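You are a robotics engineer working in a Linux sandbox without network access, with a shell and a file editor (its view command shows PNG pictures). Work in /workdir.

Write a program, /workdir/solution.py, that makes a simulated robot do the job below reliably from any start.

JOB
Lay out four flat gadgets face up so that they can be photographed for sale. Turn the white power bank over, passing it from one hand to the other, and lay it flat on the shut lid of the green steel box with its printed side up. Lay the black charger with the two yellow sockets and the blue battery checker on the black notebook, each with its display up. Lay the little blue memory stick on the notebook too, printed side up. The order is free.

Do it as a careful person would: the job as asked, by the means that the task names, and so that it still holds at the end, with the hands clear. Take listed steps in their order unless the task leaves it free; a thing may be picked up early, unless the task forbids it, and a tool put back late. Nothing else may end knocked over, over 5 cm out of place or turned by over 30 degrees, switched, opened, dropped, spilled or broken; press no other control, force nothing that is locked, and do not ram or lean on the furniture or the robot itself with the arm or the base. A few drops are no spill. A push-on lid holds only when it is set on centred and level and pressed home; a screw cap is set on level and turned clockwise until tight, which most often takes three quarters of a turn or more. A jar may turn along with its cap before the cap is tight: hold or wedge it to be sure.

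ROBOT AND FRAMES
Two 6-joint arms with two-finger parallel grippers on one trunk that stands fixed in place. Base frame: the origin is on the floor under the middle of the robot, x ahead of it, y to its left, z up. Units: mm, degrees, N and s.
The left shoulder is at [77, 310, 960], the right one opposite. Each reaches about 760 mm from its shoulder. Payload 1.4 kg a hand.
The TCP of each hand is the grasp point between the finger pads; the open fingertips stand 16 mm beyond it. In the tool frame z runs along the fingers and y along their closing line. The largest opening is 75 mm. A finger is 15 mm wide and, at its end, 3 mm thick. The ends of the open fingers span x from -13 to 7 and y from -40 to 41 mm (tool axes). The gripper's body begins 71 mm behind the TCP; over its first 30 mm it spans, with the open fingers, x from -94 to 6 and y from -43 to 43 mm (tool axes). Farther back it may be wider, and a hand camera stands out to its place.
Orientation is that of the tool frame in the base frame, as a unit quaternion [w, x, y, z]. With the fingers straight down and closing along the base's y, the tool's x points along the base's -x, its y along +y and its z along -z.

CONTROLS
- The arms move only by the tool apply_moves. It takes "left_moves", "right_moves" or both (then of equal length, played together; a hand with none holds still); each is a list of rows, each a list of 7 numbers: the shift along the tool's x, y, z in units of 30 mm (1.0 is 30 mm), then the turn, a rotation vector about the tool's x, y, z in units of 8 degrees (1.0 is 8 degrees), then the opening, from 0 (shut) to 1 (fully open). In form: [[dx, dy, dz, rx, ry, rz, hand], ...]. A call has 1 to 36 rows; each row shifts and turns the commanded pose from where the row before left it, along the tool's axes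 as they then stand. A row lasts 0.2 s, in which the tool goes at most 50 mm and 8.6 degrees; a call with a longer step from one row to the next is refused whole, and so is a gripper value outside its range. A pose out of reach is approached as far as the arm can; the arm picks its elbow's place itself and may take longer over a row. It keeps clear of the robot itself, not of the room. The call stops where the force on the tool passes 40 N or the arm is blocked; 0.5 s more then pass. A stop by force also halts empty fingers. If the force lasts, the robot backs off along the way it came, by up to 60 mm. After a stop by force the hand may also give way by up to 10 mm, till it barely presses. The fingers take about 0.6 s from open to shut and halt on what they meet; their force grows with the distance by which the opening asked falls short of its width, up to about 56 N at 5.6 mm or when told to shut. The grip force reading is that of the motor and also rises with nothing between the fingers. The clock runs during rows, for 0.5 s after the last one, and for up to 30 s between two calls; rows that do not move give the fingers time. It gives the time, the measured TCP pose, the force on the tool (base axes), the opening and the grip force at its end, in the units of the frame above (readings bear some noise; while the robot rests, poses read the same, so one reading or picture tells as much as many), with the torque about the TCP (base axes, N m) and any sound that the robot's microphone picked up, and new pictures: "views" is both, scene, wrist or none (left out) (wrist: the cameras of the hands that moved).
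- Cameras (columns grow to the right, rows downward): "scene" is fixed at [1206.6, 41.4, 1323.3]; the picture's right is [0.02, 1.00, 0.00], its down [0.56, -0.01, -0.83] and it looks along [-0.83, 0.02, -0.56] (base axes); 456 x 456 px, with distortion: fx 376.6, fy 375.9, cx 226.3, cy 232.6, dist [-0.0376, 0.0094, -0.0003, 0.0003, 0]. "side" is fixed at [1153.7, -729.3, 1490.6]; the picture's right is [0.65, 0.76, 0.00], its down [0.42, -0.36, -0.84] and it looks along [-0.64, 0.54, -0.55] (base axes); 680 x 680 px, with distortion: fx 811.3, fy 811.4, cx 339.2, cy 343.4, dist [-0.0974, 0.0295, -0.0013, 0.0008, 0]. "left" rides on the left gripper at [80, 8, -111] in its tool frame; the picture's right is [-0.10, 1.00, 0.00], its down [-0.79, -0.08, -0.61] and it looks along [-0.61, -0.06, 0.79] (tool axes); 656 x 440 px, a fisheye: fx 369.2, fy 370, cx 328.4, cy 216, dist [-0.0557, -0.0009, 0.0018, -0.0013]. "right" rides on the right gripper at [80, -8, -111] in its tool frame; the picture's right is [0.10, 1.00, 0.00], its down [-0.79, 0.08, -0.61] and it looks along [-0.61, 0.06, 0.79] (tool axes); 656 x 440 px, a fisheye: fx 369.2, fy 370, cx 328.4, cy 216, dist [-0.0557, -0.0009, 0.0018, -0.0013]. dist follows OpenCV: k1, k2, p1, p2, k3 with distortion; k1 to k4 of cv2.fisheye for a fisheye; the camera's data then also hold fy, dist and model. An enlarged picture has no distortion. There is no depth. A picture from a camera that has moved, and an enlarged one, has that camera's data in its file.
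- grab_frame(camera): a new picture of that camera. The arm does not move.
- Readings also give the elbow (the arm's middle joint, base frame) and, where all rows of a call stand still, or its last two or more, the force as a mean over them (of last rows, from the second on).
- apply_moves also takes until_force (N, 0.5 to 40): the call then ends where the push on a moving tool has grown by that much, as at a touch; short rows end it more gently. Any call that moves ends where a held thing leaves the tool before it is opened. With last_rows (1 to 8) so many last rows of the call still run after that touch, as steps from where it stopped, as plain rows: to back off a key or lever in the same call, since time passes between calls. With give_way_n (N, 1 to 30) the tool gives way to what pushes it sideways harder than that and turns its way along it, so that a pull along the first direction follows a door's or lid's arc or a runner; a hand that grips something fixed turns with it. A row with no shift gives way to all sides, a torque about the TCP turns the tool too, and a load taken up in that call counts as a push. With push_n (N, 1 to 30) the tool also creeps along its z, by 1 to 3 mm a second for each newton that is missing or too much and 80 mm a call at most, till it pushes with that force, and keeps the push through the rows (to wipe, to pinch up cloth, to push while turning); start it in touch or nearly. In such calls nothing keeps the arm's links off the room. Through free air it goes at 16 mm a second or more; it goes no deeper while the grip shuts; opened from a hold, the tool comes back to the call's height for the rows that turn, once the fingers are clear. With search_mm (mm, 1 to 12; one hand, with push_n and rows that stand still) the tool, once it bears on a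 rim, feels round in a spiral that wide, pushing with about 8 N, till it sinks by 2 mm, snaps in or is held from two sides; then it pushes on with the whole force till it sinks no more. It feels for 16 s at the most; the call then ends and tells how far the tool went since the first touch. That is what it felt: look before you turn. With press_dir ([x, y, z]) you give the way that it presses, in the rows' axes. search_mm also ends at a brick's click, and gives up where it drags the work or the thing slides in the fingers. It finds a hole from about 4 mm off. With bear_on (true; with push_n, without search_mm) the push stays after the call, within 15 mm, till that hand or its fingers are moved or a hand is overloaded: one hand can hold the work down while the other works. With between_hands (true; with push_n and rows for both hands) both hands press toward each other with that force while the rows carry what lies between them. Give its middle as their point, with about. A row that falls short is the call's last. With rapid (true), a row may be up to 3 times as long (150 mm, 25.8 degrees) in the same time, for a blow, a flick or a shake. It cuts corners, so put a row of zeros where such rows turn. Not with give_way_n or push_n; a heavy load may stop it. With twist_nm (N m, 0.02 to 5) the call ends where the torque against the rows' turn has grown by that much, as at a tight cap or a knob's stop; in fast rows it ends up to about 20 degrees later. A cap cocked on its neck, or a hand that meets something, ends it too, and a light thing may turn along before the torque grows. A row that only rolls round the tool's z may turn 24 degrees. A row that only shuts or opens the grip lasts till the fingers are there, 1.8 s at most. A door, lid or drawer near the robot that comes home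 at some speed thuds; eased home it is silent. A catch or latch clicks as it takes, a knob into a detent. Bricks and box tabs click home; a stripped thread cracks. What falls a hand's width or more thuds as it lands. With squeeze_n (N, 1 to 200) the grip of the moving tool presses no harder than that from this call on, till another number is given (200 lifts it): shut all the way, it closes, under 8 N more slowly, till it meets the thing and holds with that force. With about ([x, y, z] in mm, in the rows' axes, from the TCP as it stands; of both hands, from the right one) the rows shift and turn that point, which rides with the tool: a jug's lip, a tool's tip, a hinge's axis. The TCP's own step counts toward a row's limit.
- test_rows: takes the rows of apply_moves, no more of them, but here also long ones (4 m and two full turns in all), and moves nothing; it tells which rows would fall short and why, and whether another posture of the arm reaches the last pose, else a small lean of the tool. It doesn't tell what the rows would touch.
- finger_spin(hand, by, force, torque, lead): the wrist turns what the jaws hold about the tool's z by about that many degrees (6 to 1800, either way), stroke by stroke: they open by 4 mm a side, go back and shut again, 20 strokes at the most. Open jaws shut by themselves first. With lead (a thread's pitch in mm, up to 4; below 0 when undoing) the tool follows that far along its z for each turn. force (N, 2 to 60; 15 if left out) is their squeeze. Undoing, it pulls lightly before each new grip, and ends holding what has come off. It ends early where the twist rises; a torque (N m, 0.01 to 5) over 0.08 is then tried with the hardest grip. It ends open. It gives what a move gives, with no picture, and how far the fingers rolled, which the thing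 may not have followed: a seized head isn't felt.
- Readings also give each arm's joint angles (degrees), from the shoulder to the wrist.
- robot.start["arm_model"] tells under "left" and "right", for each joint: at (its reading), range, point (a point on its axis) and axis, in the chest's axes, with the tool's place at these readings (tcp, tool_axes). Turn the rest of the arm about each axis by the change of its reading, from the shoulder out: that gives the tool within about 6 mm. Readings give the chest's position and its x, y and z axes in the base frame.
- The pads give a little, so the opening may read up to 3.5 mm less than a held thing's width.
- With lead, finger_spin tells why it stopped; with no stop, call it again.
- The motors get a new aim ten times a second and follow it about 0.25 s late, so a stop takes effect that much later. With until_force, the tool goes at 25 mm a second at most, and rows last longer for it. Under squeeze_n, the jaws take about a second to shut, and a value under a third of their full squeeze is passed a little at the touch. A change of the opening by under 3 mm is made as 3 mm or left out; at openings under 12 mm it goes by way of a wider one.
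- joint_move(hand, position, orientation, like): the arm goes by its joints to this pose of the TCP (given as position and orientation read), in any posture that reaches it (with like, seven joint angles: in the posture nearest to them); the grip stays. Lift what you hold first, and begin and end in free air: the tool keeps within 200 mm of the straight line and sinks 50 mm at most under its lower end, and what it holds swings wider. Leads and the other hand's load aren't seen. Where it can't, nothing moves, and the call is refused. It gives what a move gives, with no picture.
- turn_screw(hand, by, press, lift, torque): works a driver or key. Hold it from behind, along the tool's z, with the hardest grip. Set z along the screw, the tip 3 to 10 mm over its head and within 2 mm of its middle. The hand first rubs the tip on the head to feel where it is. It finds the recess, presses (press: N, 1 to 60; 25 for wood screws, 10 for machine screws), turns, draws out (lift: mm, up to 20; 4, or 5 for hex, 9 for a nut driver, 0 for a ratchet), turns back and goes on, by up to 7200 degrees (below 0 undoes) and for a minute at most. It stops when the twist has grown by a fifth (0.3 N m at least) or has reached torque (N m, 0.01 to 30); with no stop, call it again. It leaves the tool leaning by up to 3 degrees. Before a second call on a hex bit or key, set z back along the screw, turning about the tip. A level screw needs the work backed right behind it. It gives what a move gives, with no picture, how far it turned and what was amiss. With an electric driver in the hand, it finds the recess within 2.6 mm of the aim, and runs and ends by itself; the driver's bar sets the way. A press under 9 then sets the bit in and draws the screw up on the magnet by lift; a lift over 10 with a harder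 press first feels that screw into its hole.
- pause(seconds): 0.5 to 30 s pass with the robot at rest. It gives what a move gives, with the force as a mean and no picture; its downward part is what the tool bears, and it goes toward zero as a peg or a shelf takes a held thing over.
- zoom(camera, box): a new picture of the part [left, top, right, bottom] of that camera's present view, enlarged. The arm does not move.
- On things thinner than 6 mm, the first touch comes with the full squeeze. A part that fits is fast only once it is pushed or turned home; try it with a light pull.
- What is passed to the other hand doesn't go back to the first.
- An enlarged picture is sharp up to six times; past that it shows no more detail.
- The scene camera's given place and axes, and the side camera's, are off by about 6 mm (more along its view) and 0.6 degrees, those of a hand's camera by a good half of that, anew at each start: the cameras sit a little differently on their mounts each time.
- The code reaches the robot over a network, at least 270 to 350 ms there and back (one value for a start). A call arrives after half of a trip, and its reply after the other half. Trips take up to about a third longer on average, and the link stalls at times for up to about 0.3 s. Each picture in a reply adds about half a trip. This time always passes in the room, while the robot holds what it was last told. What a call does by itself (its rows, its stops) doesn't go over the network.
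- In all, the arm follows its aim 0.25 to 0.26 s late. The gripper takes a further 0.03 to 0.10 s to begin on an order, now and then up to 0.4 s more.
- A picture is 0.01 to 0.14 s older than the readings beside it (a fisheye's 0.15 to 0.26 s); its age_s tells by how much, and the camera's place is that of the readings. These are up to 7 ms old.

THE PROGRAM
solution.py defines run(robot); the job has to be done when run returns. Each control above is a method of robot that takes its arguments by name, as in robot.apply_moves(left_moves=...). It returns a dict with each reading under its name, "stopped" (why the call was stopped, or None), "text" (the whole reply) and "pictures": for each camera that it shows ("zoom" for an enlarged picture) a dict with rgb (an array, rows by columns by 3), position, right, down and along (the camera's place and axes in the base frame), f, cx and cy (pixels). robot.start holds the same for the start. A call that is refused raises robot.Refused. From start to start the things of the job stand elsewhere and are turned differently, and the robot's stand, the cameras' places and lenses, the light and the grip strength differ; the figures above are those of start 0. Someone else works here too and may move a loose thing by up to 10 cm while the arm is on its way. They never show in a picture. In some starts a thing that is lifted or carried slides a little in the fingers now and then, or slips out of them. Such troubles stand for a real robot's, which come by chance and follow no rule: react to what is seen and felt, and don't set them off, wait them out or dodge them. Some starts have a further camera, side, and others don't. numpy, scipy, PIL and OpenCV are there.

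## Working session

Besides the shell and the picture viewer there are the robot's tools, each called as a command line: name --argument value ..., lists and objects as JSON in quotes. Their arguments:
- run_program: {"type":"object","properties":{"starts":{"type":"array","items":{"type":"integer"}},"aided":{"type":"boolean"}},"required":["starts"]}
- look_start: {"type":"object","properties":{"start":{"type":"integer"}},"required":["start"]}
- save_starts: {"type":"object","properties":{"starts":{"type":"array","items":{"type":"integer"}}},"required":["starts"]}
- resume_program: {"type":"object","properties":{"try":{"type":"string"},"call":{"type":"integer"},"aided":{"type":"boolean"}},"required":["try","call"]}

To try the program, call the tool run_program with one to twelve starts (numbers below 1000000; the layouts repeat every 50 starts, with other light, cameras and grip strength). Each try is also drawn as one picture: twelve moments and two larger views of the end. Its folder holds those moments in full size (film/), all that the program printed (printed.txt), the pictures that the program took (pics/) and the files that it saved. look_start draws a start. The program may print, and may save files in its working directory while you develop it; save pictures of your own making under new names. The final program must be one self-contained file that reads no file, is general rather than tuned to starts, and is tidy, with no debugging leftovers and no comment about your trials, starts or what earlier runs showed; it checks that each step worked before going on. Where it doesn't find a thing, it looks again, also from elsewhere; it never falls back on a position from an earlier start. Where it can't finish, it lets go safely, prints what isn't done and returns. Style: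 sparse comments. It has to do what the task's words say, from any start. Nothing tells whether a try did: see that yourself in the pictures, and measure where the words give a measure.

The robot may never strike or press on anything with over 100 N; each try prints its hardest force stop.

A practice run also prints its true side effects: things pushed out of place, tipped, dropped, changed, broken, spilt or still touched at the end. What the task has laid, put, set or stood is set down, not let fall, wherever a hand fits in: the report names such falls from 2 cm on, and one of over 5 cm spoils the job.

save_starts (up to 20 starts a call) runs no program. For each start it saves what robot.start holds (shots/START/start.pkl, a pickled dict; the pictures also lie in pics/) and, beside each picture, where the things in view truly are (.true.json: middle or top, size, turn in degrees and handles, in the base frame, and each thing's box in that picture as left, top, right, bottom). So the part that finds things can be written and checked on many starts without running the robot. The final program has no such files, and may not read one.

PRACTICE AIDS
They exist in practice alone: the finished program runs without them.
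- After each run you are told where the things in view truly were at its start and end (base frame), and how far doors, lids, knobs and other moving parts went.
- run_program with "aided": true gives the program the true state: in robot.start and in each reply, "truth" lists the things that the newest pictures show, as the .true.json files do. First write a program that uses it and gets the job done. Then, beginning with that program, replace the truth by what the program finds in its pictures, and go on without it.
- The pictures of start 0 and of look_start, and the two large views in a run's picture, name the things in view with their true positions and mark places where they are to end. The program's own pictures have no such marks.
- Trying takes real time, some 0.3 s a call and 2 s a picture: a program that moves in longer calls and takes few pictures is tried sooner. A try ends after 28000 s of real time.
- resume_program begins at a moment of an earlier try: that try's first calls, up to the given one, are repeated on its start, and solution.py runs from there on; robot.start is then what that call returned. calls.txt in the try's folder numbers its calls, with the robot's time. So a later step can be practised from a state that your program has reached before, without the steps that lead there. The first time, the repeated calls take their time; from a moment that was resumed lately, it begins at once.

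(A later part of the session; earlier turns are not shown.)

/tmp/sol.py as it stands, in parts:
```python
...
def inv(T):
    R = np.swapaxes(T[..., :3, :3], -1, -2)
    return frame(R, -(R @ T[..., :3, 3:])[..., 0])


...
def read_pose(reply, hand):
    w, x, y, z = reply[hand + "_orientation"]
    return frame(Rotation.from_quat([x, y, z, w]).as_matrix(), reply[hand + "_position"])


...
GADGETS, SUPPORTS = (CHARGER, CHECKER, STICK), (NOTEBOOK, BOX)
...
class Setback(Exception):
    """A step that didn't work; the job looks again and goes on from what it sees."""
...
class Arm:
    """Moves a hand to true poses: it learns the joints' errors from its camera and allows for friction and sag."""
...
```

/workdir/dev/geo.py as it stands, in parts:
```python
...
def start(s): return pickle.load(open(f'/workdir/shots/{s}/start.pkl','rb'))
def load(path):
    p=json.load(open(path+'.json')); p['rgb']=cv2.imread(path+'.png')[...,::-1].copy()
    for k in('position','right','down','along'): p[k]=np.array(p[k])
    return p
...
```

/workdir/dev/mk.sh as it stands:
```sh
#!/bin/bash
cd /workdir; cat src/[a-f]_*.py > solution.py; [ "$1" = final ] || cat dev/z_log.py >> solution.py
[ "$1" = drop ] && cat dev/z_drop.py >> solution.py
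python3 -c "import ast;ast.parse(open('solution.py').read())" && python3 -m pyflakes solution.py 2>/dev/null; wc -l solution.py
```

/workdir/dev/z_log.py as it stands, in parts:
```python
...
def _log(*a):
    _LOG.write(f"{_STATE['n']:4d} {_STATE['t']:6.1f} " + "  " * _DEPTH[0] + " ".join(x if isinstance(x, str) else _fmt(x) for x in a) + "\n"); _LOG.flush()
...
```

View /workdir/v/a.png

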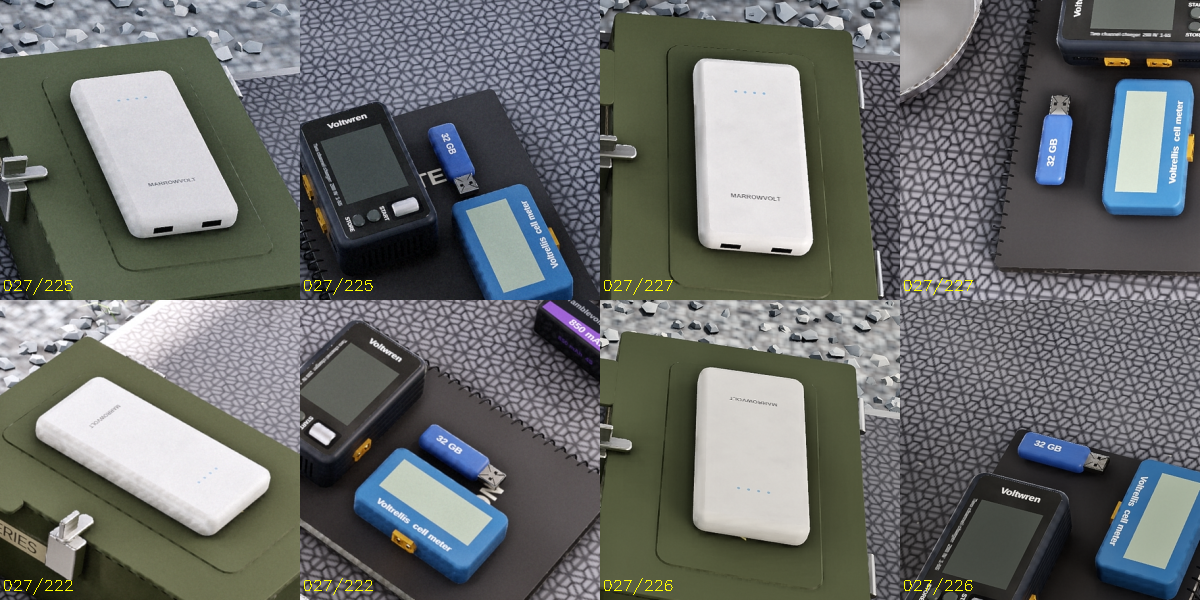

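```bash
cd /workdir/dev; cat > z_drop.py <<'EOF'

# ======== DEV: lets things go once on their way, to practise the recovery
_DROP = {}
_send2 = Arm.send
def _drop_send(s, rows):
    if not _DROP:
        rng = np.random.default_rng(int(abs(s.link.robot.start["pictures"]["scene"]["position"][0]) * 10))
        _DROP.update({k: rng.uniform(0.4, 0.95) for k in _DROP_KINDS})
    names = [f.name for f in _tb.extract_stack()]
    if s.load and _DROP.get(s.load.kind) and "travel" in names and len(rows) > 6:
        k = max(1, int(len(rows) * _DROP[s.load.kind])); _DROP[s.load.kind] = None
        _send2(s, rows[:k]); _log(f"DROP after {k} of {len(rows)} rows", s.load.kind, s.pose @ inv(s.load.grasp))
        _send2(s, [[0, 0, 0, 0, 0, 0, 1]] * 5 + [[0, 0, 0, 0, 0, 0, 0]] * 4)
        s.command, s.bias = read_pose(s.link.reply, s.hand), np.zeros(6)
        raise Setback("DROP " + s.load.kind.name)
    _send2(s, rows)
Arm.send = _drop_send
_DROP_KINDS = GADGETS
EOF
./mk.sh drop
```

```text
1956 solution.py
```

run_program --starts '[233,234,235,236,237,238,239,250,251,252,253,265]'

```text
start 233: the program ran to its end; ended at 994 s after 481 calls; force stops 0; side effects: black dual charger was let fall 4 cm into its place; picture: runs/030_start233/film.png
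truly, at the start (base frame, mm): power bank middle [429.0, 92.0, 728.0], turned 87.0 degrees; battery box lid middle [419.0, 248.0, 792.0], turned to -0.0 degrees (shut 0.0, open 105.0); black dual charger middle [387.0, -242.0, 736.0], turned 137.0 degrees; notebook middle [615.0, -119.0, 726.0], turned 91.0 degrees; blue battery checker middle [340.0, -45.0, 729.0], turned -135.0 degrees; usb stick middle [389.0, -346.0, 724.0], turned 33.0 degrees; dual charger current roller middle [350.0, -226.0, 751.0], turned to -0.0 degrees (shut 0.0, open 360.0); dual charger start key middle [363.0, -212.0, 753.0], slid to -0.0 (shut 0.0, open 2.0); dual charger power inlet middle [352.0, -250.0, 734.0], slid to -0.0 (shut 0.0, open 0.0); dual charger right socket middle [397.0, -211.0, 734.0], slid to -0.0 (shut 0.0, open 0.0); dual charger left socket middle [418.0, -230.0, 734.0], slid to -0.0 (shut 0.0, open 0.0); battery checker socket middle [323.0, -28.0, 729.0], slid to -0.0 (shut 0.0, open 0.0); green steel battery box middle [420.0, 244.0, 757.0], turned 0.0 degrees; steel parts dish middle [605.0, -285.0, 741.0], turned -90.0 degrees; battery box catch middle [420.0, 167.0, 799.0], turned to 0.0 degrees (shut 0.0, open 90.0); kitchen scale middle [380.0, -550.0, 729.0], turned -90.0 degrees
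truly, at the end (base frame, mm): power bank middle [415.0, 252.0, 801.0], turned -90.0 degrees; battery box lid middle [419.0, 248.0, 792.0], turned to -0.0 degrees (shut 0.0, open 105.0); black dual charger middle [572.0, -171.0, 767.0], turned 171.0 degrees; notebook middle [615.0, -119.0, 726.0], turned 91.0 degrees; blue battery checker middle [557.0, -137.0, 742.0], turned -89.0 degrees; usb stick middle [564.0, -72.0, 737.0], turned 1.0 degrees; battery box catch middle [420.0, 167.0, 799.0], turned to 0.0 degrees (shut 0.0, open 90.0); green steel battery box middle [420.0, 244.0, 757.0], turned 0.0 degrees; dual charger current roller middle [532.0, -179.0, 782.0], turned to -0.0 degrees (shut 0.0, open 360.0); kitchen scale middle [380.0, -550.0, 729.0], turned -90.0 degrees; dual charger start key middle [535.0, -160.0, 784.0], slid to -0.0 (shut 0.0, open 2.0); dual charger store key middle [537.0, -151.0, 784.0], slid to -0.0 (shut 0.0, open 2.0); kitchen scale tare button middle [294.0, -605.0, 739.0], slid to -0.0 (shut 0.0, open 2.0); battery checker socket middle [532.0, -137.0, 742.0], slid to -0.0 (shut 0.0, open 0.0); dual charger right socket middle [563.0, -140.0, 765.0], slid to -0.0 (shut 0.0, open 0.0); blue flight battery middle [601.0, 278.0, 733.0], turned 3.0 degrees
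truly, parts that move: battery box lid turns from 0 (shut) to 105 (open) degrees: -0 at the start, -0 to -0 on the way, -0 at the end; dual charger current roller turns from 0 (shut) to 360 (open) degrees: -0 at the start, -0 to -0 on the way, -0 at the end; dual charger start key slides from 0 (shut) to 2 (open) mm: -0 at the start, -0 to -0 on the way, -0 at the end; dual charger power inlet slides from 0 (shut) to 0 (open) mm: -0 at the start, -0 to -0 on the way, -0 at the end; dual charger right socket slides from 0 (shut) to 0 (open) mm: -0 at the start, -0 to 0.3 on the way, -0 at the end; dual charger left socket slides from 0 (shut) to 0 (open) mm: -0 at the start, -0 to 0.3 on the way, -0 at the end; battery checker socket slides from 0 (shut) to 0 (open) mm: -0 at the start, -0 to 0.3 on the way, -0 at the end; battery box catch turns from 0 (shut) to 90 (open) degrees: 0 at the start, 0 to 0 on the way, 0 at the end
Setback: DROP memory stick
Setback: the memory stick was moved
Setback: DROP checker
Setback: DROP charger
Setback: the charger isn't where it was
Setback: the charger isn't where it was
Setback: the charger isn't where it was
Setback: the charger isn't where it was
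Setback: the charger isn't where it was
Setback: the charger isn't where it was
Setback: the charger isn't where it was
Setback: the charger isn't where it was
Setback: the charger isn't where it was
Setback: the charger isn't where it was
Setback: the charger isn't where it was
Not done: the charger doesn't lie on the notebook; the checker wasn't found
calls 481 t 982

start 234: the program ran to its end; ended at 815 s after 440 calls; force stops 0; side effects: usb stick was dropped, not set down; usb stick was let fall 7 cm into its place; picture: runs/030_start234/film.png
truly, at the start (base frame, mm): power bank middle [479.0, 142.0, 728.0], turned 87.0 degrees; battery box lid middle [469.0, 298.0, 792.0], turned to -0.0 degrees (shut 0.0, open 105.0); black dual charger middle [363.0, -278.0, 736.0], turned -33.0 degrees; notebook middle [694.0, -35.0, 726.0], turned 179.0 degrees; blue battery checker middle [496.0, 53.0, 729.0], turned 2.0 degrees; usb stick middle [522.0, -338.0, 724.0], turned 69.0 degrees; battery box catch middle [470.0, 217.0, 799.0], turned to 0.0 degrees (shut 0.0, open 90.0); green steel battery box middle [470.0, 294.0, 757.0], turned 0.0 degrees; battery checker socket middle [496.0, 28.0, 729.0], slid to -0.0 (shut 0.0, open 0.0); dual charger current roller middle [402.0, -287.0, 751.0], turned to -0.0 degrees (shut 0.0, open 360.0); dual charger left socket middle [335.0, -295.0, 734.0], slid to -0.0 (shut 0.0, open 0.0); dual charger start key middle [392.0, -303.0, 753.0], slid to -0.0 (shut 0.0, open 2.0); dual charger store key middle [387.0, -311.0, 753.0], slid to -0.0 (shut 0.0, open 2.0); dual charger power inlet middle [395.0, -264.0, 734.0], slid to -0.0 (shut 0.0, open 0.0); dual charger right socket middle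 [358.0, -310.0, 734.0], slid to -0.0 (shut 0.0, open 0.0); purple flight battery middle [651.0, 132.0, 733.0], turned -4.0 degrees
truly, at the end (base frame, mm): power bank middle [474.0, 309.0, 801.0], turned -92.0 degrees; battery box lid middle [469.0, 298.0, 792.0], turned to -0.0 degrees (shut 0.0, open 105.0); black dual charger middle [689.0, -93.0, 749.0], turned 3.0 degrees; notebook middle [694.0, -35.0, 726.0], turned 179.0 degrees; blue battery checker middle [677.0, -4.0, 742.0], turned 0.0 degrees; usb stick middle [638.0, -244.0, 738.0], turned -59.0 degrees; battery box catch middle [470.0, 217.0, 799.0], turned to 0.0 degrees (shut 0.0, open 90.0); green steel battery box middle [470.0, 294.0, 757.0], turned 0.0 degrees; kitchen scale tare button middle [344.0, -555.0, 739.0], slid to -0.0 (shut 0.0, open 2.0); kitchen scale middle [430.0, -500.0, 729.0], turned -90.0 degrees
truly, parts that move: battery box lid turns from 0 (shut) to 105 (open) degrees: -0 at the start, -0 to -0 on the way, -0 at the end; battery box catch turns from 0 (shut) to 90 (open) degrees: 0 at the start, 0 to 0 on the way, 0 at the end; battery checker socket slides from 0 (shut) to 0 (open) mm: -0 at the start, -0 to 0.3 on the way, -0 at the end; dual charger current roller turns from 0 (shut) to 360 (open) degrees: -0 at the start, -0 to -0 on the way, -0 at the end; dual charger left socket slides from 0 (shut) to 0 (open) mm: -0 at the start, -0 to 0.3 on the way, -0 at the end; dual charger start key slides from 0 (shut) to 2 (open) mm: -0 at the start, -0 to -0 on the way, -0 at the end; dual charger store key slides from 0 (shut) to 2 (open) mm: -0 at the start, -0 to -0 on the way, -0 at the end; dual charger power inlet slides from 0 (shut) to 0 (open) mm: -0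 at the start, -0 to -0 on the way, -0 at the end
Setback: DROP memory stick
Setback: the checker was moved
Setback: DROP checker
Setback: DROP charger
Setback: there is no way to take the memory stick to the notebook
Setback: there is no way to take the memory stick to the notebook
Setback: there is no way to take the memory stick to the notebook
Not done: the memory stick wasn't found
calls 440 t 811

start 235: the program ran to its end; ended at 422 s after 247 calls; force stops 0; side effects: none; picture: runs/030_start235/film.png
truly, at the start (base frame, mm): power bank middle [479.0, 92.0, 728.0], turned 87.0 degrees; battery box lid middle [469.0, 248.0, 792.0], turned to -0.0 degrees (shut 0.0, open 105.0); black dual charger middle [376.0, -300.0, 736.0], turned -55.0 degrees; notebook middle [590.0, -120.0, 726.0], turned -90.0 degrees; blue battery checker middle [427.0, -3.0, 729.0], turned -83.0 degrees; usb stick middle [484.0, -346.0, 724.0], turned 112.0 degrees; dual charger current roller middle [409.0, -323.0, 751.0], turned to -0.0 degrees (shut 0.0, open 360.0); dual charger power inlet middle [411.0, -299.0, 734.0], slid to -0.0 (shut 0.0, open 0.0); battery checker socket middle [403.0, -6.0, 729.0], slid to -0.0 (shut 0.0, open 0.0); green steel battery box middle [470.0, 244.0, 757.0], turned 0.0 degrees; battery box catch middle [470.0, 167.0, 799.0], turned to 0.0 degrees (shut 0.0, open 90.0); lid middle [635.0, 630.0, 930.0], turned -90.0 degrees; mug middle [635.0, 510.0, 767.0], turned 30.0 degrees; steel parts dish middle [655.0, -285.0, 741.0], turned -90.0 degrees; kitchen scale middle [430.0, -550.0, 729.0], turned -90.0 degrees; sponge middle [635.0, 400.0, 736.0]
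truly, at the end (base frame, mm): power bank middle [463.0, 253.0, 801.0], turned -90.0 degrees; battery box lid middle [469.0, 248.0, 792.0], turned to -0.0 degrees (shut 0.0, open 105.0); black dual charger middle [631.0, -96.0, 749.0], turned 2.0 degrees; notebook middle [590.0, -120.0, 726.0], turned -90.0 degrees; blue battery checker middle [533.0, -106.0, 742.0], turned -90.0 degrees; usb stick middle [537.0, -173.0, 737.0], turned -179.0 degrees; battery box catch middle [470.0, 167.0, 799.0], turned to 0.0 degrees (shut 0.0, open 90.0); green steel battery box middle [470.0, 244.0, 757.0], turned 0.0 degrees; kitchen scale tare button middle [344.0, -605.0, 739.0], slid to -0.0 (shut 0.0, open 2.0); kitchen scale middle [430.0, -550.0, 729.0], turned -90.0 degrees; battery checker socket middle [509.0, -106.0, 742.0], slid to -0.0 (shut 0.0, open 0.0)
truly, parts that move: battery box lid turns from 0 (shut) to 105 (open) degrees: -0 at the start, -0 to -0 on the way, -0 at the end; dual charger current roller turns from 0 (shut) to 360 (open) degrees: -0 at the start, -0 to -0 on the way, -0 at the end; dual charger power inlet slides from 0 (shut) to 0 (open) mm: -0 at the start, -0 to -0 on the way, -0 at the end; battery checker socket slides from 0 (shut) to 0 (open) mm: -0 at the start, -0 to 0.3 on the way, -0 at the end; battery box catch turns from 0 (shut) to 90 (open) degrees: 0 at the start, 0 to 0 on the way, 0 at the end; kitchen scale tare button slides from 0 (shut) to 2 (open) mm: -0 at the start, -0 to -0 on the way, -0 at the end; dual charger store key slides from 0 (shut) to 2 (open) mm: -0 at the start, -0 to -0 on the way, -0 at the end; dual charger start key slides from 0 (shut) to 2 (open) mm: -0 at the start, -0 to -0 on the way, -0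 at the end
Setback: DROP memory stick
Setback: DROP checker
Setback: DROP charger
Setback: the right arm was stopped: stopped in row 6 (right hand): the held thing left the tool; the commanded pose is now the measured one
Done: all four things lie in their places.
calls 247 t 417

start 236: the program ran to its end; ended at 422 s after 240 calls; force stops 0; side effects: none; picture: runs/030_start236/film.png
truly, at the start (base frame, mm): power bank middle [379.0, 142.0, 728.0], turned 87.0 degrees; battery box lid middle [369.0, 298.0, 792.0], turned to -0.0 degrees (shut 0.0, open 105.0); black dual charger middle [269.0, -167.0, 736.0], turned -34.0 degrees; notebook middle [534.0, 12.0, 726.0], turned 91.0 degrees; blue battery checker middle [309.0, 28.0, 729.0], turned 64.0 degrees; usb stick middle [374.0, -287.0, 724.0], turned -171.0 degrees; battery box catch middle [370.0, 217.0, 799.0], turned to 0.0 degrees (shut 0.0, open 90.0); battery checker socket middle [331.0, 17.0, 729.0], slid to -0.0 (shut 0.0, open 0.0); dual charger current roller middle [308.0, -177.0, 751.0], turned to -0.0 degrees (shut 0.0, open 360.0); dual charger start key middle [297.0, -193.0, 753.0], slid to -0.0 (shut 0.0, open 2.0); dual charger power inlet middle [302.0, -154.0, 734.0], slid to -0.0 (shut 0.0, open 0.0); dual charger store key middle [292.0, -201.0, 753.0], slid to -0.0 (shut 0.0, open 2.0); green steel battery box middle [370.0, 294.0, 757.0], turned 0.0 degrees; purple flight battery middle [551.0, 132.0, 733.0], turned -4.0 degrees; orange flight battery middle [551.0, 198.0, 733.0], turned 1.0 degrees; green flight battery middle [551.0, 262.0, 733.0], turned -2.0 degrees
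truly, at the end (base frame, mm): power bank middle [374.0, 304.0, 801.0], turned -90.0 degrees; battery box lid middle [369.0, 298.0, 792.0], turned to -0.0 degrees (shut 0.0, open 105.0); black dual charger middle [569.0, 36.0, 749.0], turned 1.0 degrees; notebook middle [534.0, 12.0, 726.0], turned 91.0 degrees; blue battery checker middle [467.0, -6.0, 742.0], turned 91.0 degrees; usb stick middle [560.0, -33.0, 737.0], turned -179.0 degrees; battery box catch middle [370.0, 217.0, 799.0], turned to 0.0 degrees (shut 0.0, open 90.0); green steel battery box middle [370.0, 294.0, 757.0], turned 0.0 degrees; kitchen scale middle [330.0, -500.0, 729.0], turned -90.0 degrees; kitchen scale tare button middle [244.0, -555.0, 739.0], slid to -0.0 (shut 0.0, open 2.0); blue flight battery middle [551.0, 328.0, 733.0], turned 3.0 degrees; green flight battery middle [551.0, 262.0, 733.0], turned -2.0 degrees; orange flight battery middle [551.0, 198.0, 733.0], turned 1.0 degrees; steel parts dish middle [555.0, -235.0, 741.0], turned -90.0 degrees; sponge middle [535.0, 450.0, 736.0]; hex key middle [550.0, -380.0, 722.0], turned 0.0 degrees
truly, parts that move: battery box lid turns from 0 (shut) to 105 (open) degrees: -0 at the start, -0 to -0 on the way, -0 at the end; battery box catch turns from 0 (shut) to 90 (open) degrees: 0 at the start, 0 to 0 on the way, 0 at the end; battery checker socket slides from 0 (shut) to 0 (open) mm: -0 at the start, -0 to 0.3 on the way, -0 at the end; dual charger current roller turns from 0 (shut) to 360 (open) degrees: -0 at the start, -0 to -0 on the way, -0 at the end; dual charger start key slides from 0 (shut) to 2 (open) mm: -0 at the start, -0 to -0 on the way, -0 at the end; dual charger power inlet slides from 0 (shut) to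 0 (open) mm: -0 at the start, -0 to 0.3 on the way, -0 at the end; dual charger store key slides from 0 (shut) to 2 (open) mm: -0 at the start, -0 to -0 on the way, -0 at the end; kitchen scale tare button slides from 0 (shut) to 2 (open) mm: -0 at the start, -0 to -0 on the way, -0 at the end
Setback: DROP charger
Setback: DROP memory stick
Setback: DROP checker
Done: all four things lie in their places.
calls 240 t 417

start 237: the program ran to its end; ended at 441 s after 247 calls; force stops 0; side effects: usb stick tipped; picture: runs/030_start237/film.png
truly, at the start (base frame, mm): power bank middle [429.0, 42.0, 728.0], turned 87.0 degrees; battery box lid middle [419.0, 198.0, 792.0], turned to -0.0 degrees (shut 0.0, open 105.0); black dual charger middle [387.0, -261.0, 736.0], turned 123.0 degrees; notebook middle [628.0, -121.0, 726.0], turned -61.0 degrees; blue battery checker middle [418.0, -60.0, 729.0], turned -51.0 degrees; usb stick middle [398.0, -383.0, 724.0], turned -165.0 degrees; battery box catch middle [420.0, 117.0, 799.0], turned to 0.0 degrees (shut 0.0, open 90.0); green steel battery box middle [420.0, 194.0, 757.0], turned 0.0 degrees; dual charger current roller middle [354.0, -237.0, 751.0], turned to -0.0 degrees (shut 0.0, open 360.0); dual charger start key middle [371.0, -226.0, 753.0], slid to -0.0 (shut 0.0, open 2.0); battery checker socket middle [399.0, -75.0, 729.0], slid to -0.0 (shut 0.0, open 0.0); dual charger right socket middle [404.0, -234.0, 734.0], slid to -0.0 (shut 0.0, open 0.0); dual charger left socket middle [419.0, -257.0, 734.0], slid to -0.0 (shut 0.0, open 0.0); orange flight battery middle [601.0, 98.0, 733.0], turned 1.0 degrees; purple flight battery middle [601.0, 32.0, 733.0], turned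 -4.0 degrees; green flight battery middle [601.0, 162.0, 733.0], turned -2.0 degrees
truly, at the end (base frame, mm): power bank middle [412.0, 205.0, 801.0], turned -90.0 degrees; battery box lid middle [418.0, 200.0, 792.0], turned to -0.0 degrees (shut 0.0, open 105.0); black dual charger middle [665.0, -117.0, 749.0], turned -152.0 degrees; notebook middle [628.0, -121.0, 726.0], turned -61.0 degrees; blue battery checker middle [579.0, -179.0, 742.0], turned 119.0 degrees; usb stick middle [585.0, -82.0, 737.0], turned 44.0 degrees; green steel battery box middle [419.0, 196.0, 757.0], turned -1.0 degrees; battery box catch middle [418.0, 119.0, 799.0], turned to 0.0 degrees (shut 0.0, open 90.0); kitchen scale middle [380.0, -600.0, 729.0], turned -90.0 degrees; sponge middle [585.0, 350.0, 736.0]; mug middle [585.0, 460.0, 767.0], turned 30.0 degrees; kitchen scale tare button middle [294.0, -655.0, 739.0], slid to -0.0 (shut 0.0, open 2.0); blue flight battery middle [601.0, 228.0, 733.0], turned 3.0 degrees
truly, parts that move: battery box lid turns from 0 (shut) to 105 (open) degrees: -0 at the start, -0 to -0 on the way, -0 at the end; battery box catch turns from 0 (shut) to 90 (open) degrees: 0 at the start, 0 to 0 on the way, 0 at the end; dual charger current roller turns from 0 (shut) to 360 (open) degrees: -0 at the start, -0 to -0 on the way, -0 at the end; dual charger start key slides from 0 (shut) to 2 (open) mm: -0 at the start, -0 to -0 on the way, -0 at the end; battery checker socket slides from 0 (shut) to 0 (open) mm: -0 at the start, -0 to 0.3 on the way, -0 at the end; dual charger right socket slides from 0 (shut) to 0 (open) mm: -0 at the start, -0 to 0.3 on the way, -0 at the end; dual charger left socket slides from 0 (shut) to 0 (open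) mm: -0 at the start, -0 to 0.3 on the way, -0 at the end; kitchen scale tare button slides from 0 (shut) to 2 (open) mm: -0 at the start, -0 to -0 on the way, -0 at the end
Setback: DROP memory stick
Setback: DROP checker
Setback: the right arm was stopped: stopped in row 6 (right hand): the held thing left the tool; the commanded pose is now the measured one
Setback: the right arm was stopped: stopped in row 15 (right hand): the held thing left the tool; the commanded pose is now the measured one
Not done: the memory stick lies face down
calls 247 t 435

start 238: the program ran to its end; ended at 557 s after 327 calls; force stops 0; side effects: none; picture: runs/030_start238/film.png
truly, at the start (base frame, mm): power bank middle [379.0, 142.0, 728.0], turned 87.0 degrees; battery box lid middle [369.0, 298.0, 792.0], turned to -0.0 degrees (shut 0.0, open 105.0); black dual charger middle [330.0, -88.0, 736.0], turned 57.0 degrees; notebook middle [591.0, -37.0, 726.0], turned -80.0 degrees; blue battery checker middle [270.0, 106.0, 729.0], turned 87.0 degrees; usb stick middle [423.0, -189.0, 724.0], turned 143.0 degrees; dual charger store key middle [363.0, -64.0, 753.0], slid to -0.0 (shut 0.0, open 2.0); dual charger start key middle [355.0, -59.0, 753.0], slid to -0.0 (shut 0.0, open 2.0); dual charger current roller middle [339.0, -48.0, 751.0], turned to -0.0 degrees (shut 0.0, open 360.0); battery box catch middle [370.0, 217.0, 799.0], turned to 0.0 degrees (shut 0.0, open 90.0); dual charger power inlet middle [316.0, -56.0, 734.0], slid to -0.0 (shut 0.0, open 0.0); green steel battery box middle [370.0, 294.0, 757.0], turned 0.0 degrees; steel parts dish middle [555.0, -235.0, 741.0], turned -90.0 degrees; battery checker socket middle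 [294.0, 104.0, 729.0], slid to -0.0 (shut 0.0, open 0.0); green flight battery middle [551.0, 262.0, 733.0], turned -2.0 degrees; orange flight battery middle [551.0, 198.0, 733.0], turned 1.0 degrees
truly, at the end (base frame, mm): power bank middle [371.0, 303.0, 801.0], turned -90.0 degrees; battery box lid middle [369.0, 298.0, 792.0], turned to -0.0 degrees (shut 0.0, open 105.0); black dual charger middle [632.0, -58.0, 749.0], turned 10.0 degrees; notebook middle [592.0, -38.0, 726.0], turned -80.0 degrees; blue battery checker middle [521.0, -39.0, 742.0], turned 101.0 degrees; usb stick middle [533.0, -103.0, 737.0], turned -168.0 degrees; battery box catch middle [370.0, 217.0, 799.0], turned to 0.0 degrees (shut 0.0, open 90.0); green steel battery box middle [370.0, 294.0, 757.0], turned 0.0 degrees; kitchen scale middle [330.0, -500.0, 729.0], turned -90.0 degrees; kitchen scale tare button middle [244.0, -555.0, 739.0], slid to -0.0 (shut 0.0, open 2.0); blue flight battery middle [551.0, 328.0, 733.0], turned 3.0 degrees; green flight battery middle [551.0, 262.0, 733.0], turned -2.0 degrees; orange flight battery middle [551.0, 198.0, 733.0], turned 1.0 degrees; steel parts dish middle [555.0, -235.0, 741.0], turned -90.0 degrees; sponge middle [535.0, 450.0, 736.0]; hex key middle [550.0, -380.0, 722.0], turned 0.0 degrees
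truly, parts that move: battery box lid turns from 0 (shut) to 105 (open) degrees: -0 at the start, -0 to -0 on the way, -0 at the end; dual charger store key slides from 0 (shut) to 2 (open) mm: -0 at the start, -0 to -0 on the way, -0 at the end; dual charger start key slides from 0 (shut) to 2 (open) mm: -0 at the start, -0 to -0 on the way, -0 at the end; dual charger current roller turns from 0 (shut) to 360 (open) degrees: -0 at the start, -0 to -0 on the way, -0 at the end; battery box catch turns from 0 (shut) to 90 (open) degrees: 0 at the start, 0 to 0 on the way, 0 at the end; dual charger power inlet slides from 0 (shut) to 0 (open) mm: -0 at the start, -0 to 0.3 on the way, -0 at the end; battery checker socket slides from 0 (shut) to 0 (open) mm: -0 at the start, -0 to 0.3 on the way, -0 at the end; kitchen scale tare button slides from 0 (shut) to 2 (open) mm: -0 at the start, -0 to -0 on the way, -0 at the end
Setback: DROP memory stick
Setback: DROP charger
Setback: DROP checker
Setback: the memory stick slid in the fingers
Setback: the right hand doesn't settle over the memory stick
Setback: the memory stick was moved
Done: all four things lie in their places.
calls 327 t 550

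start 239: the program ran to its end; ended at 818 s after 483 calls; force stops 0; side effects: usb stick tipped; picture: runs/030_start239/film.png
truly, at the start (base frame, mm): power bank middle [429.0, 92.0, 728.0], turned 87.0 degrees; battery box lid middle [419.0, 248.0, 792.0], turned to -0.0 degrees (shut 0.0, open 105.0); black dual charger middle [350.0, -345.0, 736.0], turned -36.0 degrees; notebook middle [583.0, -86.0, 726.0], turned 92.0 degrees; blue battery checker middle [334.0, -21.0, 729.0], turned 27.0 degrees; usb stick middle [429.0, -220.0, 724.0], turned 104.0 degrees; battery box catch middle [420.0, 167.0, 799.0], turned to 0.0 degrees (shut 0.0, open 90.0); battery checker socket middle [345.0, -43.0, 729.0], slid to -0.0 (shut 0.0, open 0.0); dual charger power inlet middle [383.0, -333.0, 734.0], slid to -0.0 (shut 0.0, open 0.0); dual charger current roller middle [389.0, -356.0, 751.0], turned to -0.0 degrees (shut 0.0, open 360.0); dual charger start key middle [377.0, -372.0, 753.0], slid to -0.0 (shut 0.0, open 2.0); dual charger store key middle [372.0, -380.0, 753.0], slid to -0.0 (shut 0.0, open 2.0); green steel battery box middle [420.0, 244.0, 757.0], turned 0.0 degrees; purple flight battery middle [601.0, 82.0, 733.0], turned -4.0 degrees; orange flight battery middle [601.0, 148.0, 733.0], turned 1.0 degrees; steel parts dish middle [605.0, -285.0, 741.0], turned -90.0 degrees
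truly, at the end (base frame, mm): power bank middle [423.0, 255.0, 801.0], turned -88.0 degrees; battery box lid middle [419.0, 248.0, 792.0], turned to -0.0 degrees (shut 0.0, open 105.0); black dual charger middle [619.0, -53.0, 749.0], turned -177.0 degrees; notebook middle [589.0, -84.0, 726.0], turned 93.0 degrees; blue battery checker middle [524.0, -96.0, 742.0], turned 92.0 degrees; usb stick middle [448.0, -139.0, 729.0], turned 103.0 degrees; battery box catch middle [420.0, 167.0, 799.0], turned to 0.0 degrees (shut 0.0, open 90.0); green steel battery box middle [420.0, 244.0, 757.0], turned 0.0 degrees; kitchen scale middle [380.0, -550.0, 729.0], turned -90.0 degrees; kitchen scale tare button middle [294.0, -605.0, 739.0], slid to -0.0 (shut 0.0, open 2.0); blue flight battery middle [601.0, 279.0, 733.0], turned 3.0 degrees; sponge middle [585.0, 400.0, 736.0]; green flight battery middle [601.0, 213.0, 733.0], turned -2.0 degrees; battery checker socket middle [548.0, -95.0, 742.0], slid to -0.0 (shut 0.0, open 0.0)
truly, parts that move: battery box lid turns from 0 (shut) to 105 (open) degrees: -0 at the start, -0 to -0 on the way, -0 at the end; battery box catch turns from 0 (shut) to 90 (open) degrees: 0 at the start, 0 to 0 on the way, 0 at the end; battery checker socket slides from 0 (shut) to 0 (open) mm: -0 at the start, -0 to 0.3 on the way, -0 at the end; dual charger power inlet slides from 0 (shut) to 0 (open) mm: -0 at the start, -0 to 0.3 on the way, -0 at the end; dual charger current roller turns from 0 (shut) to 360 (open) degrees: -0 at the start, -0 to -0 on the way, -0 at the end; dual charger start key slides from 0 (shut) to 2 (open) mm: -0 at the start, -0 to -0 on the way, -0 at the end; dual charger store key slides from 0 (shut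) to 2 (open) mm: -0 at the start, -0 to -0 on the way, -0 at the end; kitchen scale tare button slides from 0 (shut) to 2 (open) mm: -0 at the start, -0 to -0 on the way, -0 at the end
Setback: DROP memory stick
Setback: DROP checker
Setback: DROP charger
Setback: the charger slid in the fingers
Setback: the charger isn't where it was
Setback: the grip on the memory stick missed
Setback: the grip on the memory stick missed
Setback: the grip on the memory stick missed
Setback: the grip on the memory stick missed
Setback: the grip on the memory stick missed
Setback: the grip on the memory stick missed
Setback: the grip on the memory stick missed
Setback: the memory stick isn't where it was
Setback: the grip on the memory stick missed
Setback: the right hand doesn't settle over the memory stick
Setback: the grip on the memory stick missed
Not done: the memory stick doesn't lie on the notebook
calls 483 t 813

start 250: the program ran to its end; ended at 387 s after 220 calls; force stops 0; side effects: none; picture: runs/030_start250/film.png
truly, at the start (base frame, mm): power bank middle [479.0, 92.0, 728.0], turned 87.0 degrees; battery box lid middle [469.0, 248.0, 792.0], turned to -0.0 degrees (shut 0.0, open 105.0); black dual charger middle [397.0, -281.0, 736.0], turned 29.0 degrees; notebook middle [583.0, -80.0, 726.0], turned -98.0 degrees; blue battery checker middle [376.0, 11.0, 729.0], turned 127.0 degrees; usb stick middle [508.0, -292.0, 724.0], turned -22.0 degrees; battery box catch middle [470.0, 167.0, 799.0], turned to 0.0 degrees (shut 0.0, open 90.0); green steel battery box middle [470.0, 244.0, 757.0], turned 0.0 degrees; battery checker socket middle [396.0, 26.0, 729.0], slid to -0.0 (shut 0.0, open 0.0); dual charger current roller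 middle [424.0, -250.0, 751.0], turned to -0.0 degrees (shut 0.0, open 360.0); dual charger power inlet middle [400.0, -246.0, 734.0], slid to -0.0 (shut 0.0, open 0.0); dual charger start key middle [433.0, -268.0, 753.0], slid to -0.0 (shut 0.0, open 2.0); dual charger store key middle [438.0, -276.0, 753.0], slid to -0.0 (shut 0.0, open 2.0); orange flight battery middle [651.0, 148.0, 733.0], turned 1.0 degrees; dual charger left socket middle [399.0, -314.0, 734.0], slid to -0.0 (shut 0.0, open 0.0); dual charger right socket middle [423.0, -300.0, 734.0], slid to -0.0 (shut 0.0, open 0.0)
truly, at the end (base frame, mm): power bank middle [470.0, 253.0, 801.0], turned -91.0 degrees; battery box lid middle [469.0, 248.0, 792.0], turned to -0.0 degrees (shut 0.0, open 105.0); black dual charger middle [607.0, -78.0, 749.0], turned 81.0 degrees; notebook middle [583.0, -80.0, 726.0], turned -98.0 degrees; blue battery checker middle [518.0, -52.0, 742.0], turned 81.0 degrees; usb stick middle [521.0, -120.0, 737.0], turned -8.0 degrees; battery box catch middle [470.0, 167.0, 799.0], turned to 0.0 degrees (shut 0.0, open 90.0); green steel battery box middle [470.0, 244.0, 757.0], turned 0.0 degrees; kitchen scale tare button middle [344.0, -605.0, 739.0], slid to -0.0 (shut 0.0, open 2.0); kitchen scale middle [430.0, -550.0, 729.0], turned -90.0 degrees
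truly, parts that move: battery box lid turns from 0 (shut) to 105 (open) degrees: -0 at the start, -0 to -0 on the way, -0 at the end; battery box catch turns from 0 (shut) to 90 (open) degrees: 0 at the start, 0 to 0 on the way, 0 at the end; battery checker socket slides from 0 (shut) to 0 (open) mm: -0 at the start, -0 to 0.3 on the way, -0 at the end; dual charger current roller turns from 0 (shut) to 360 (open) degrees: -0 at the start, -0 to -0 on the way, -0 at the end; dual charger power inlet slides from 0 (shut) to 0 (open) mm: -0 at the start, -0 to -0 on the way, -0 at the end; dual charger start key slides from 0 (shut) to 2 (open) mm: -0 at the start, -0 to -0 on the way, -0 at the end; dual charger store key slides from 0 (shut) to 2 (open) mm: -0 at the start, -0 to -0 on the way, -0 at the end; dual charger left socket slides from 0 (shut) to 0 (open) mm: -0 at the start, -0 to 0.3 on the way, -0 at the end
Setback: DROP memory stick
Setback: DROP checker
Setback: DROP charger
Done: all four things lie in their places.
calls 220 t 382

start 251: the program ran to its end; ended at 1063 s after 548 calls; force stops 0; side effects: usb stick tipped; dual charger was dropped, not set down; black dual charger was let fall 7 cm into its place; picture: runs/030_start251/film.png
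truly, at the start (base frame, mm): power bank middle [429.0, 142.0, 728.0], turned 87.0 degrees; battery box lid middle [419.0, 298.0, 792.0], turned to -0.0 degrees (shut 0.0, open 105.0); black dual charger middle [366.0, -285.0, 736.0], turned 40.0 degrees; notebook middle [660.0, -8.0, 726.0], turned -105.0 degrees; blue battery checker middle [298.0, 55.0, 729.0], turned 121.0 degrees; usb stick middle [390.0, -96.0, 724.0], turned 104.0 degrees; battery box catch middle [420.0, 217.0, 799.0], turned to 0.0 degrees (shut 0.0, open 90.0); dual charger current roller middle [386.0, -250.0, 751.0], turned to -0.0 degrees (shut 0.0, open 360.0); dual charger power inlet middle [362.0, -250.0, 734.0], slid to -0.0 (shut 0.0, open 0.0); dual charger start key middle [398.0, -265.0, 753.0], slid to -0.0 (shut 0.0, open 2.0); battery checker socket middle [319.0, 67.0, 729.0], slid to -0.0 (shut 0.0, open 0.0); dual charger right socket middle [395.0, -299.0, 734.0], slid to -0.0 (shut 0.0, open 0.0); dual charger left socket middle [374.0, -317.0, 734.0], slid to -0.0 (shut 0.0, open 0.0); green steel battery box middle [420.0, 294.0, 757.0], turned 0.0 degrees; steel parts dish middle [605.0, -235.0, 741.0], turned -90.0 degrees; purple flight battery middle [601.0, 132.0, 733.0], turned -4.0 degrees
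truly, at the end (base frame, mm): power bank middle [420.0, 303.0, 801.0], turned -89.0 degrees; battery box lid middle [419.0, 298.0, 792.0], turned to -0.0 degrees (shut 0.0, open 105.0); black dual charger middle [529.0, -109.0, 753.0], turned 3.0 degrees; notebook middle [660.0, -8.0, 726.0], turned -105.0 degrees; blue battery checker middle [641.0, 24.0, 742.0], turned 165.0 degrees; usb stick middle [417.0, -82.0, 729.0], turned 96.0 degrees; battery box catch middle [420.0, 217.0, 799.0], turned to 0.0 degrees (shut 0.0, open 90.0); green steel battery box middle [420.0, 294.0, 757.0], turned 0.0 degrees; kitchen scale middle [380.0, -500.0, 729.0], turned -90.0 degrees; kitchen scale tare button middle [294.0, -555.0, 739.0], slid to -0.0 (shut 0.0, open 2.0); dual charger left socket middle [514.0, -113.0, 782.0], slid to -0.0 (shut 0.0, open 0.0); dual charger right socket middle [542.0, -111.0, 783.0], slid to -0.0 (shut 0.0, open 0.0); green flight battery middle [601.0, 262.0, 733.0], turned -2.0 degrees; blue flight battery middle [601.0, 328.0, 733.0], turned 3.0 degrees; orange flight battery middle [601.0, 198.0, 733.0], turned 1.0 degrees; dual charger store key middle [566.0, -90.0, 769.0], slid to -0.0 (shut 0.0, open 2.0)
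truly, parts that move: battery box lid turns from 0 (shut) to 105 (open) degrees: -0 at the start, -0 to -0 on the way, -0 at the end; battery box catch turns from 0 (shut) to 90 (open) degrees: 0 at the start, 0 to 0 on the way, 0 at the end; dual charger current roller turns from 0 (shut) to 360 (open) degrees: -0 at the start, -0 to -0 on the way, -0 at the end; dual charger power inlet slides from 0 (shut) to 0 (open) mm: -0 at the start, -0 to -0 on the way, -0 at the end; dual charger start key slides from 0 (shut) to 2 (open) mm: -0 at the start, -0 to -0 on the way, -0 at the end; battery checker socket slides from 0 (shut) to 0 (open) mm: -0 at the start, -0 to 0.3 on the way, -0 at the end; dual charger right socket slides from 0 (shut) to 0 (open) mm: -0 at the start, -0 to -0 on the way, -0 at the end; dual charger left socket slides from 0 (shut) to 0 (open) mm: -0 at the start, -0 to -0 on the way, -0 at the end
Setback: DROP checker
Setback: DROP memory stick
Setback: the right hand doesn't settle over the memory stick
Setback: the memory stick isn't where it was
Setback: the grip on the memory stick missed
Setback: the memory stick isn't where it was
Setback: the grip on the memory stick missed
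Setback: the grip on the memory stick missed
Setback: the grip on the memory stick missed
Setback: the grip on the memory stick missed
Setback: the grip on the memory stick missed
Setback: the grip on the memory stick missed
Setback: the memory stick isn't where it was
Setback: DROP charger
Setback: the charger isn't where it was
Setback: the charger isn't where it was
Setback: the charger isn't where it was
Setback: the charger isn't where it was
Setback: the charger isn't where it was
Setback: the charger isn't where it was
Setback: the charger isn't where it was
Setback: the charger isn't where it was
Setback: the charger isn't where it was
Setback: the charger isn't where it was
Setback: the charger isn't where it was
Not done: the charger doesn't lie on the notebook; the memory stick doesn't lie on the notebook
calls 548 t 1052

start 252: the program ran to its end; ended at 401 s after 233 calls; force stops 0; side effects: none; picture: runs/030_start252/film.png
truly, at the start (base frame, mm): power bank middle [379.0, 92.0, 728.0], turned 87.0 degrees; battery box lid middle [369.0, 248.0, 792.0], turned to -0.0 degrees (shut 0.0, open 105.0); black dual charger middle [305.0, -196.0, 736.0], turned 160.0 degrees; notebook middle [591.0, -62.0, 726.0], turned -1.0 degrees; blue battery checker middle [263.0, -33.0, 729.0], turned -123.0 degrees; usb stick middle [372.0, -377.0, 724.0], turned 150.0 degrees; battery box catch middle [370.0, 167.0, 799.0], turned to 0.0 degrees (shut 0.0, open 90.0); dual charger store key middle [275.0, -169.0, 753.0], slid to -0.0 (shut 0.0, open 2.0); dual charger start key middle [271.0, -178.0, 753.0], slid to -0.0 (shut 0.0, open 2.0); dual charger current roller middle [264.0, -196.0, 751.0], turned to -0.0 degrees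 (shut 0.0, open 360.0); dual charger left socket middle [329.0, -173.0, 734.0], slid to -0.0 (shut 0.0, open 0.0); dual charger right socket middle [302.0, -164.0, 734.0], slid to -0.0 (shut 0.0, open 0.0); dual charger power inlet middle [276.0, -217.0, 734.0], slid to -0.0 (shut 0.0, open 0.0); green steel battery box middle [370.0, 244.0, 757.0], turned 0.0 degrees; battery checker socket middle [243.0, -19.0, 729.0], slid to -0.0 (shut 0.0, open 0.0); purple flight battery middle [551.0, 82.0, 733.0], turned -4.0 degrees
truly, at the end (base frame, mm): power bank middle [364.0, 255.0, 801.0], turned -90.0 degrees; battery box lid middle [369.0, 248.0, 792.0], turned to -0.0 degrees (shut 0.0, open 105.0); black dual charger middle [594.0, -81.0, 749.0], turned 178.0 degrees; notebook middle [591.0, -62.0, 726.0], turned -1.0 degrees; blue battery checker middle [617.0, 4.0, 742.0], turned -1.0 degrees; usb stick middle [621.0, -143.0, 737.0], turned 179.0 degrees; battery box catch middle [370.0, 167.0, 799.0], turned to 0.0 degrees (shut 0.0, open 90.0); green steel battery box middle [370.0, 244.0, 757.0], turned 0.0 degrees; kitchen scale middle [330.0, -550.0, 729.0], turned -90.0 degrees; kitchen scale tare button middle [244.0, -605.0, 739.0], slid to -0.0 (shut 0.0, open 2.0); blue flight battery middle [551.0, 278.0, 733.0], turned 3.0 degrees; sponge middle [535.0, 400.0, 736.0]; green flight battery middle [551.0, 212.0, 733.0], turned -2.0 degrees; steel parts dish middle [555.0, -285.0, 741.0], turned -90.0 degrees; orange flight battery middle [551.0, 148.0, 733.0], turned 1.0 degrees; mug middle [535.0, 510.0, 767.0], turned 30.0 degrees
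truly, parts that move: battery box lid turns from 0 (shut) to 105 (open) degrees: -0 at the start, -0 to -0 on the way, -0 at the end; battery box catch turns from 0 (shut) to 90 (open) degrees: 0 at the start, 0 to 0 on the way, 0 at the end; dual charger store key slides from 0 (shut) to 2 (open) mm: -0 at the start, -0 to -0 on the way, -0 at the end; dual charger start key slides from 0 (shut) to 2 (open) mm: -0 at the start, -0 to -0 on the way, -0 at the end; dual charger current roller turns from 0 (shut) to 360 (open) degrees: -0 at the start, -0 to -0 on the way, -0 at the end; dual charger left socket slides from 0 (shut) to 0 (open) mm: -0 at the start, -0 to 0.3 on the way, -0 at the end; dual charger right socket slides from 0 (shut) to 0 (open) mm: -0 at the start, -0 to 0.3 on the way, -0 at the end; dual charger power inlet slides from 0 (shut) to 0 (open) mm: -0 at the start, -0 to 0.3 on the way, -0 at the end
Setback: the memory stick isn't where it was
Setback: DROP memory stick
Setback: DROP charger
Setback: DROP checker
Done: all four things lie in their places.
calls 233 t 397

start 253: the program ran to its end; ended at 376 s after 217 calls; force stops 0; side effects: blue battery checker was let fall 4 cm into its place; picture: runs/030_start253/film.png
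truly, at the start (base frame, mm): power bank middle [429.0, 142.0, 728.0], turned 87.0 degrees; battery box lid middle [419.0, 298.0, 792.0], turned to -0.0 degrees (shut 0.0, open 105.0); black dual charger middle [353.0, -165.0, 736.0], turned 167.0 degrees; notebook middle [577.0, -16.0, 726.0], turned 93.0 degrees; blue battery checker middle [385.0, -64.0, 729.0], turned -104.0 degrees; usb stick middle [502.0, -332.0, 724.0], turned -87.0 degrees; dual charger start key middle [317.0, -151.0, 753.0], slid to -0.0 (shut 0.0, open 2.0); dual charger store key middle [319.0, -142.0, 753.0], slid to -0.0 (shut 0.0, open 2.0); dual charger current roller middle [313.0, -170.0, 751.0], turned to -0.0 degrees (shut 0.0, open 360.0); dual charger left socket middle [374.0, -140.0, 734.0], slid to -0.0 (shut 0.0, open 0.0); dual charger right socket middle [346.0, -133.0, 734.0], slid to -0.0 (shut 0.0, open 0.0); battery checker socket middle [361.0, -58.0, 729.0], slid to -0.0 (shut 0.0, open 0.0); battery box catch middle [420.0, 217.0, 799.0], turned to 0.0 degrees (shut 0.0, open 90.0); green steel battery box middle [420.0, 294.0, 757.0], turned 0.0 degrees; steel parts dish middle [605.0, -235.0, 741.0], turned -90.0 degrees; purple flight battery middle [601.0, 132.0, 733.0], turned -4.0 degrees
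truly, at the end (base frame, mm): power bank middle [414.0, 301.0, 801.0], turned -89.0 degrees; battery box lid middle [419.0, 298.0, 792.0], turned to -0.0 degrees (shut 0.0, open 105.0); black dual charger middle [616.0, -34.0, 749.0], turned 3.0 degrees; notebook middle [577.0, -16.0, 726.0], turned 93.0 degrees; blue battery checker middle [510.0, -1.0, 742.0], turned -86.0 degrees; usb stick middle [519.0, -64.0, 737.0], turned 3.0 degrees; battery box catch middle [420.0, 217.0, 799.0], turned to 0.0 degrees (shut 0.0, open 90.0); green steel battery box middle [420.0, 294.0, 757.0], turned 0.0 degrees; kitchen scale middle [380.0, -500.0, 729.0], turned -90.0 degrees; kitchen scale tare button middle [294.0, -555.0, 739.0], slid to -0.0 (shut 0.0, open 2.0); green flight battery middle [601.0, 262.0, 733.0], turned -2.0 degrees; blue flight battery middle [601.0, 328.0, 733.0], turned 3.0 degrees; orange flight battery middle [601.0, 198.0, 733.0], turned 1.0 degrees
truly, parts that move: battery box lid turns from 0 (shut) to 105 (open) degrees: -0 at the start, -0 to -0 on the way, -0 at the end; dual charger start key slides from 0 (shut) to 2 (open) mm: -0 at the start, -0 to -0 on the way, -0 at the end; dual charger store key slides from 0 (shut) to 2 (open) mm: -0 at the start, -0 to -0 on the way, -0 at the end; dual charger current roller turns from 0 (shut) to 360 (open) degrees: -0 at the start, -0 to -0 on the way, -0 at the end; dual charger left socket slides from 0 (shut) to 0 (open) mm: -0 at the start, -0 to 0.3 on the way, -0 at the end; dual charger right socket slides from 0 (shut) to 0 (open) mm: -0 at the start, -0 to 0.3 on the way, -0 at the end; battery checker socket slides from 0 (shut) to 0 (open) mm: -0 at the start, -0 to 0.3 on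 the way, -0 at the end; battery box catch turns from 0 (shut) to 90 (open) degrees: 0 at the start, 0 to 0 on the way, 0 at the end
Setback: DROP memory stick
Setback: DROP charger
Setback: DROP checker
Done: all four things lie in their places.
calls 217 t 372

start 265: the program ran to its end; ended at 404 s after 228 calls; force stops 0; side effects: none; picture: runs/030_start265/film.png
truly, at the start (base frame, mm): power bank middle [374.0, 153.0, 737.0], turned 84.0 degrees; battery box lid middle [369.0, 298.0, 792.0], turned to -0.0 degrees (shut 0.0, open 105.0); black dual charger middle [242.0, -207.0, 736.0], turned 87.0 degrees; notebook middle [586.0, -55.0, 726.0], turned 92.0 degrees; blue battery checker middle [292.0, 103.0, 729.0], turned 180.0 degrees; usb stick middle [356.0, -195.0, 724.0], turned 7.0 degrees; battery box catch middle [370.0, 217.0, 799.0], turned to 0.0 degrees (shut 0.0, open 90.0); battery checker socket middle [292.0, 127.0, 729.0], slid to -0.0 (shut 0.0, open 0.0); green steel battery box middle [370.0, 294.0, 757.0], turned 0.0 degrees; purple flight battery middle [551.0, 132.0, 733.0], turned -4.0 degrees; orange flight battery middle [551.0, 198.0, 733.0], turned 1.0 degrees; dual charger start key middle [249.0, -169.0, 753.0], slid to -0.0 (shut 0.0, open 2.0); dual charger store key middle [259.0, -170.0, 753.0], slid to -0.0 (shut 0.0, open 2.0); dual charger current roller middle [230.0, -168.0, 751.0], turned to -0.0 degrees (shut 0.0, open 360.0); green flight battery middle [551.0, 263.0, 733.0], turned -2.0 degrees; dual charger power inlet middle [213.0, -186.0, 734.0], slid to -0.0 (shut 0.0, open 0.0)
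truly, at the end (base frame, mm): power bank middle [367.0, 307.0, 801.0], turned -89.0 degrees; battery box lid middle [369.0, 298.0, 792.0], turned to -0.0 degrees (shut 0.0, open 105.0); black dual charger middle [627.0, -70.0, 749.0], turned 1.0 degrees; notebook middle [586.0, -55.0, 726.0], turned 92.0 degrees; blue battery checker middle [517.0, -36.0, 742.0], turned 92.0 degrees; usb stick middle [527.0, -101.0, 737.0], turned 2.0 degrees; battery box catch middle [370.0, 217.0, 799.0], turned to 0.0 degrees (shut 0.0, open 90.0); green steel battery box middle [370.0, 294.0, 757.0], turned 0.0 degrees; kitchen scale middle [330.0, -500.0, 729.0], turned -90.0 degrees; kitchen scale tare button middle [244.0, -555.0, 739.0], slid to -0.0 (shut 0.0, open 2.0); blue flight battery middle [551.0, 329.0, 733.0], turned 3.0 degrees; green flight battery middle [551.0, 263.0, 733.0], turned -2.0 degrees; orange flight battery middle [551.0, 198.0, 733.0], turned 1.0 degrees; steel parts dish middle [555.0, -235.0, 741.0], turned -90.0 degrees; sponge middle [535.0, 450.0, 736.0]; purple flight battery middle [551.0, 132.0, 733.0], turned -4.0 degrees
truly, parts that move: battery box lid turns from 0 (shut) to 105 (open) degrees: -0 at the start, -0 to -0 on the way, -0 at the end; battery box catch turns from 0 (shut) to 90 (open) degrees: 0 at the start, 0 to 0 on the way, 0 at the end; battery checker socket slides from 0 (shut) to 0 (open) mm: -0 at the start, -0 to 0.3 on the way, -0 at the end; dual charger start key slides from 0 (shut) to 2 (open) mm: -0 at the start, -0 to -0 on the way, -0 at the end; dual charger store key slides from 0 (shut) to 2 (open) mm: -0 at the start, -0 to -0 on the way, -0 at the end; dual charger current roller turns from 0 (shut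) to 360 (open) degrees: -0 at the start, -0 to -0 on the way, -0 at the end; dual charger power inlet slides from 0 (shut) to 0 (open) mm: -0 at the start, -0 to 0.3 on the way, -0 at the end; dual charger right socket slides from 0 (shut) to 0 (open) mm: -0 at the start, -0 to 0.3 on the way, -0 at the end
Setback: DROP charger
Setback: DROP memory stick
Setback: DROP checker
Done: all four things lie in their places.
calls 228 t 399
```

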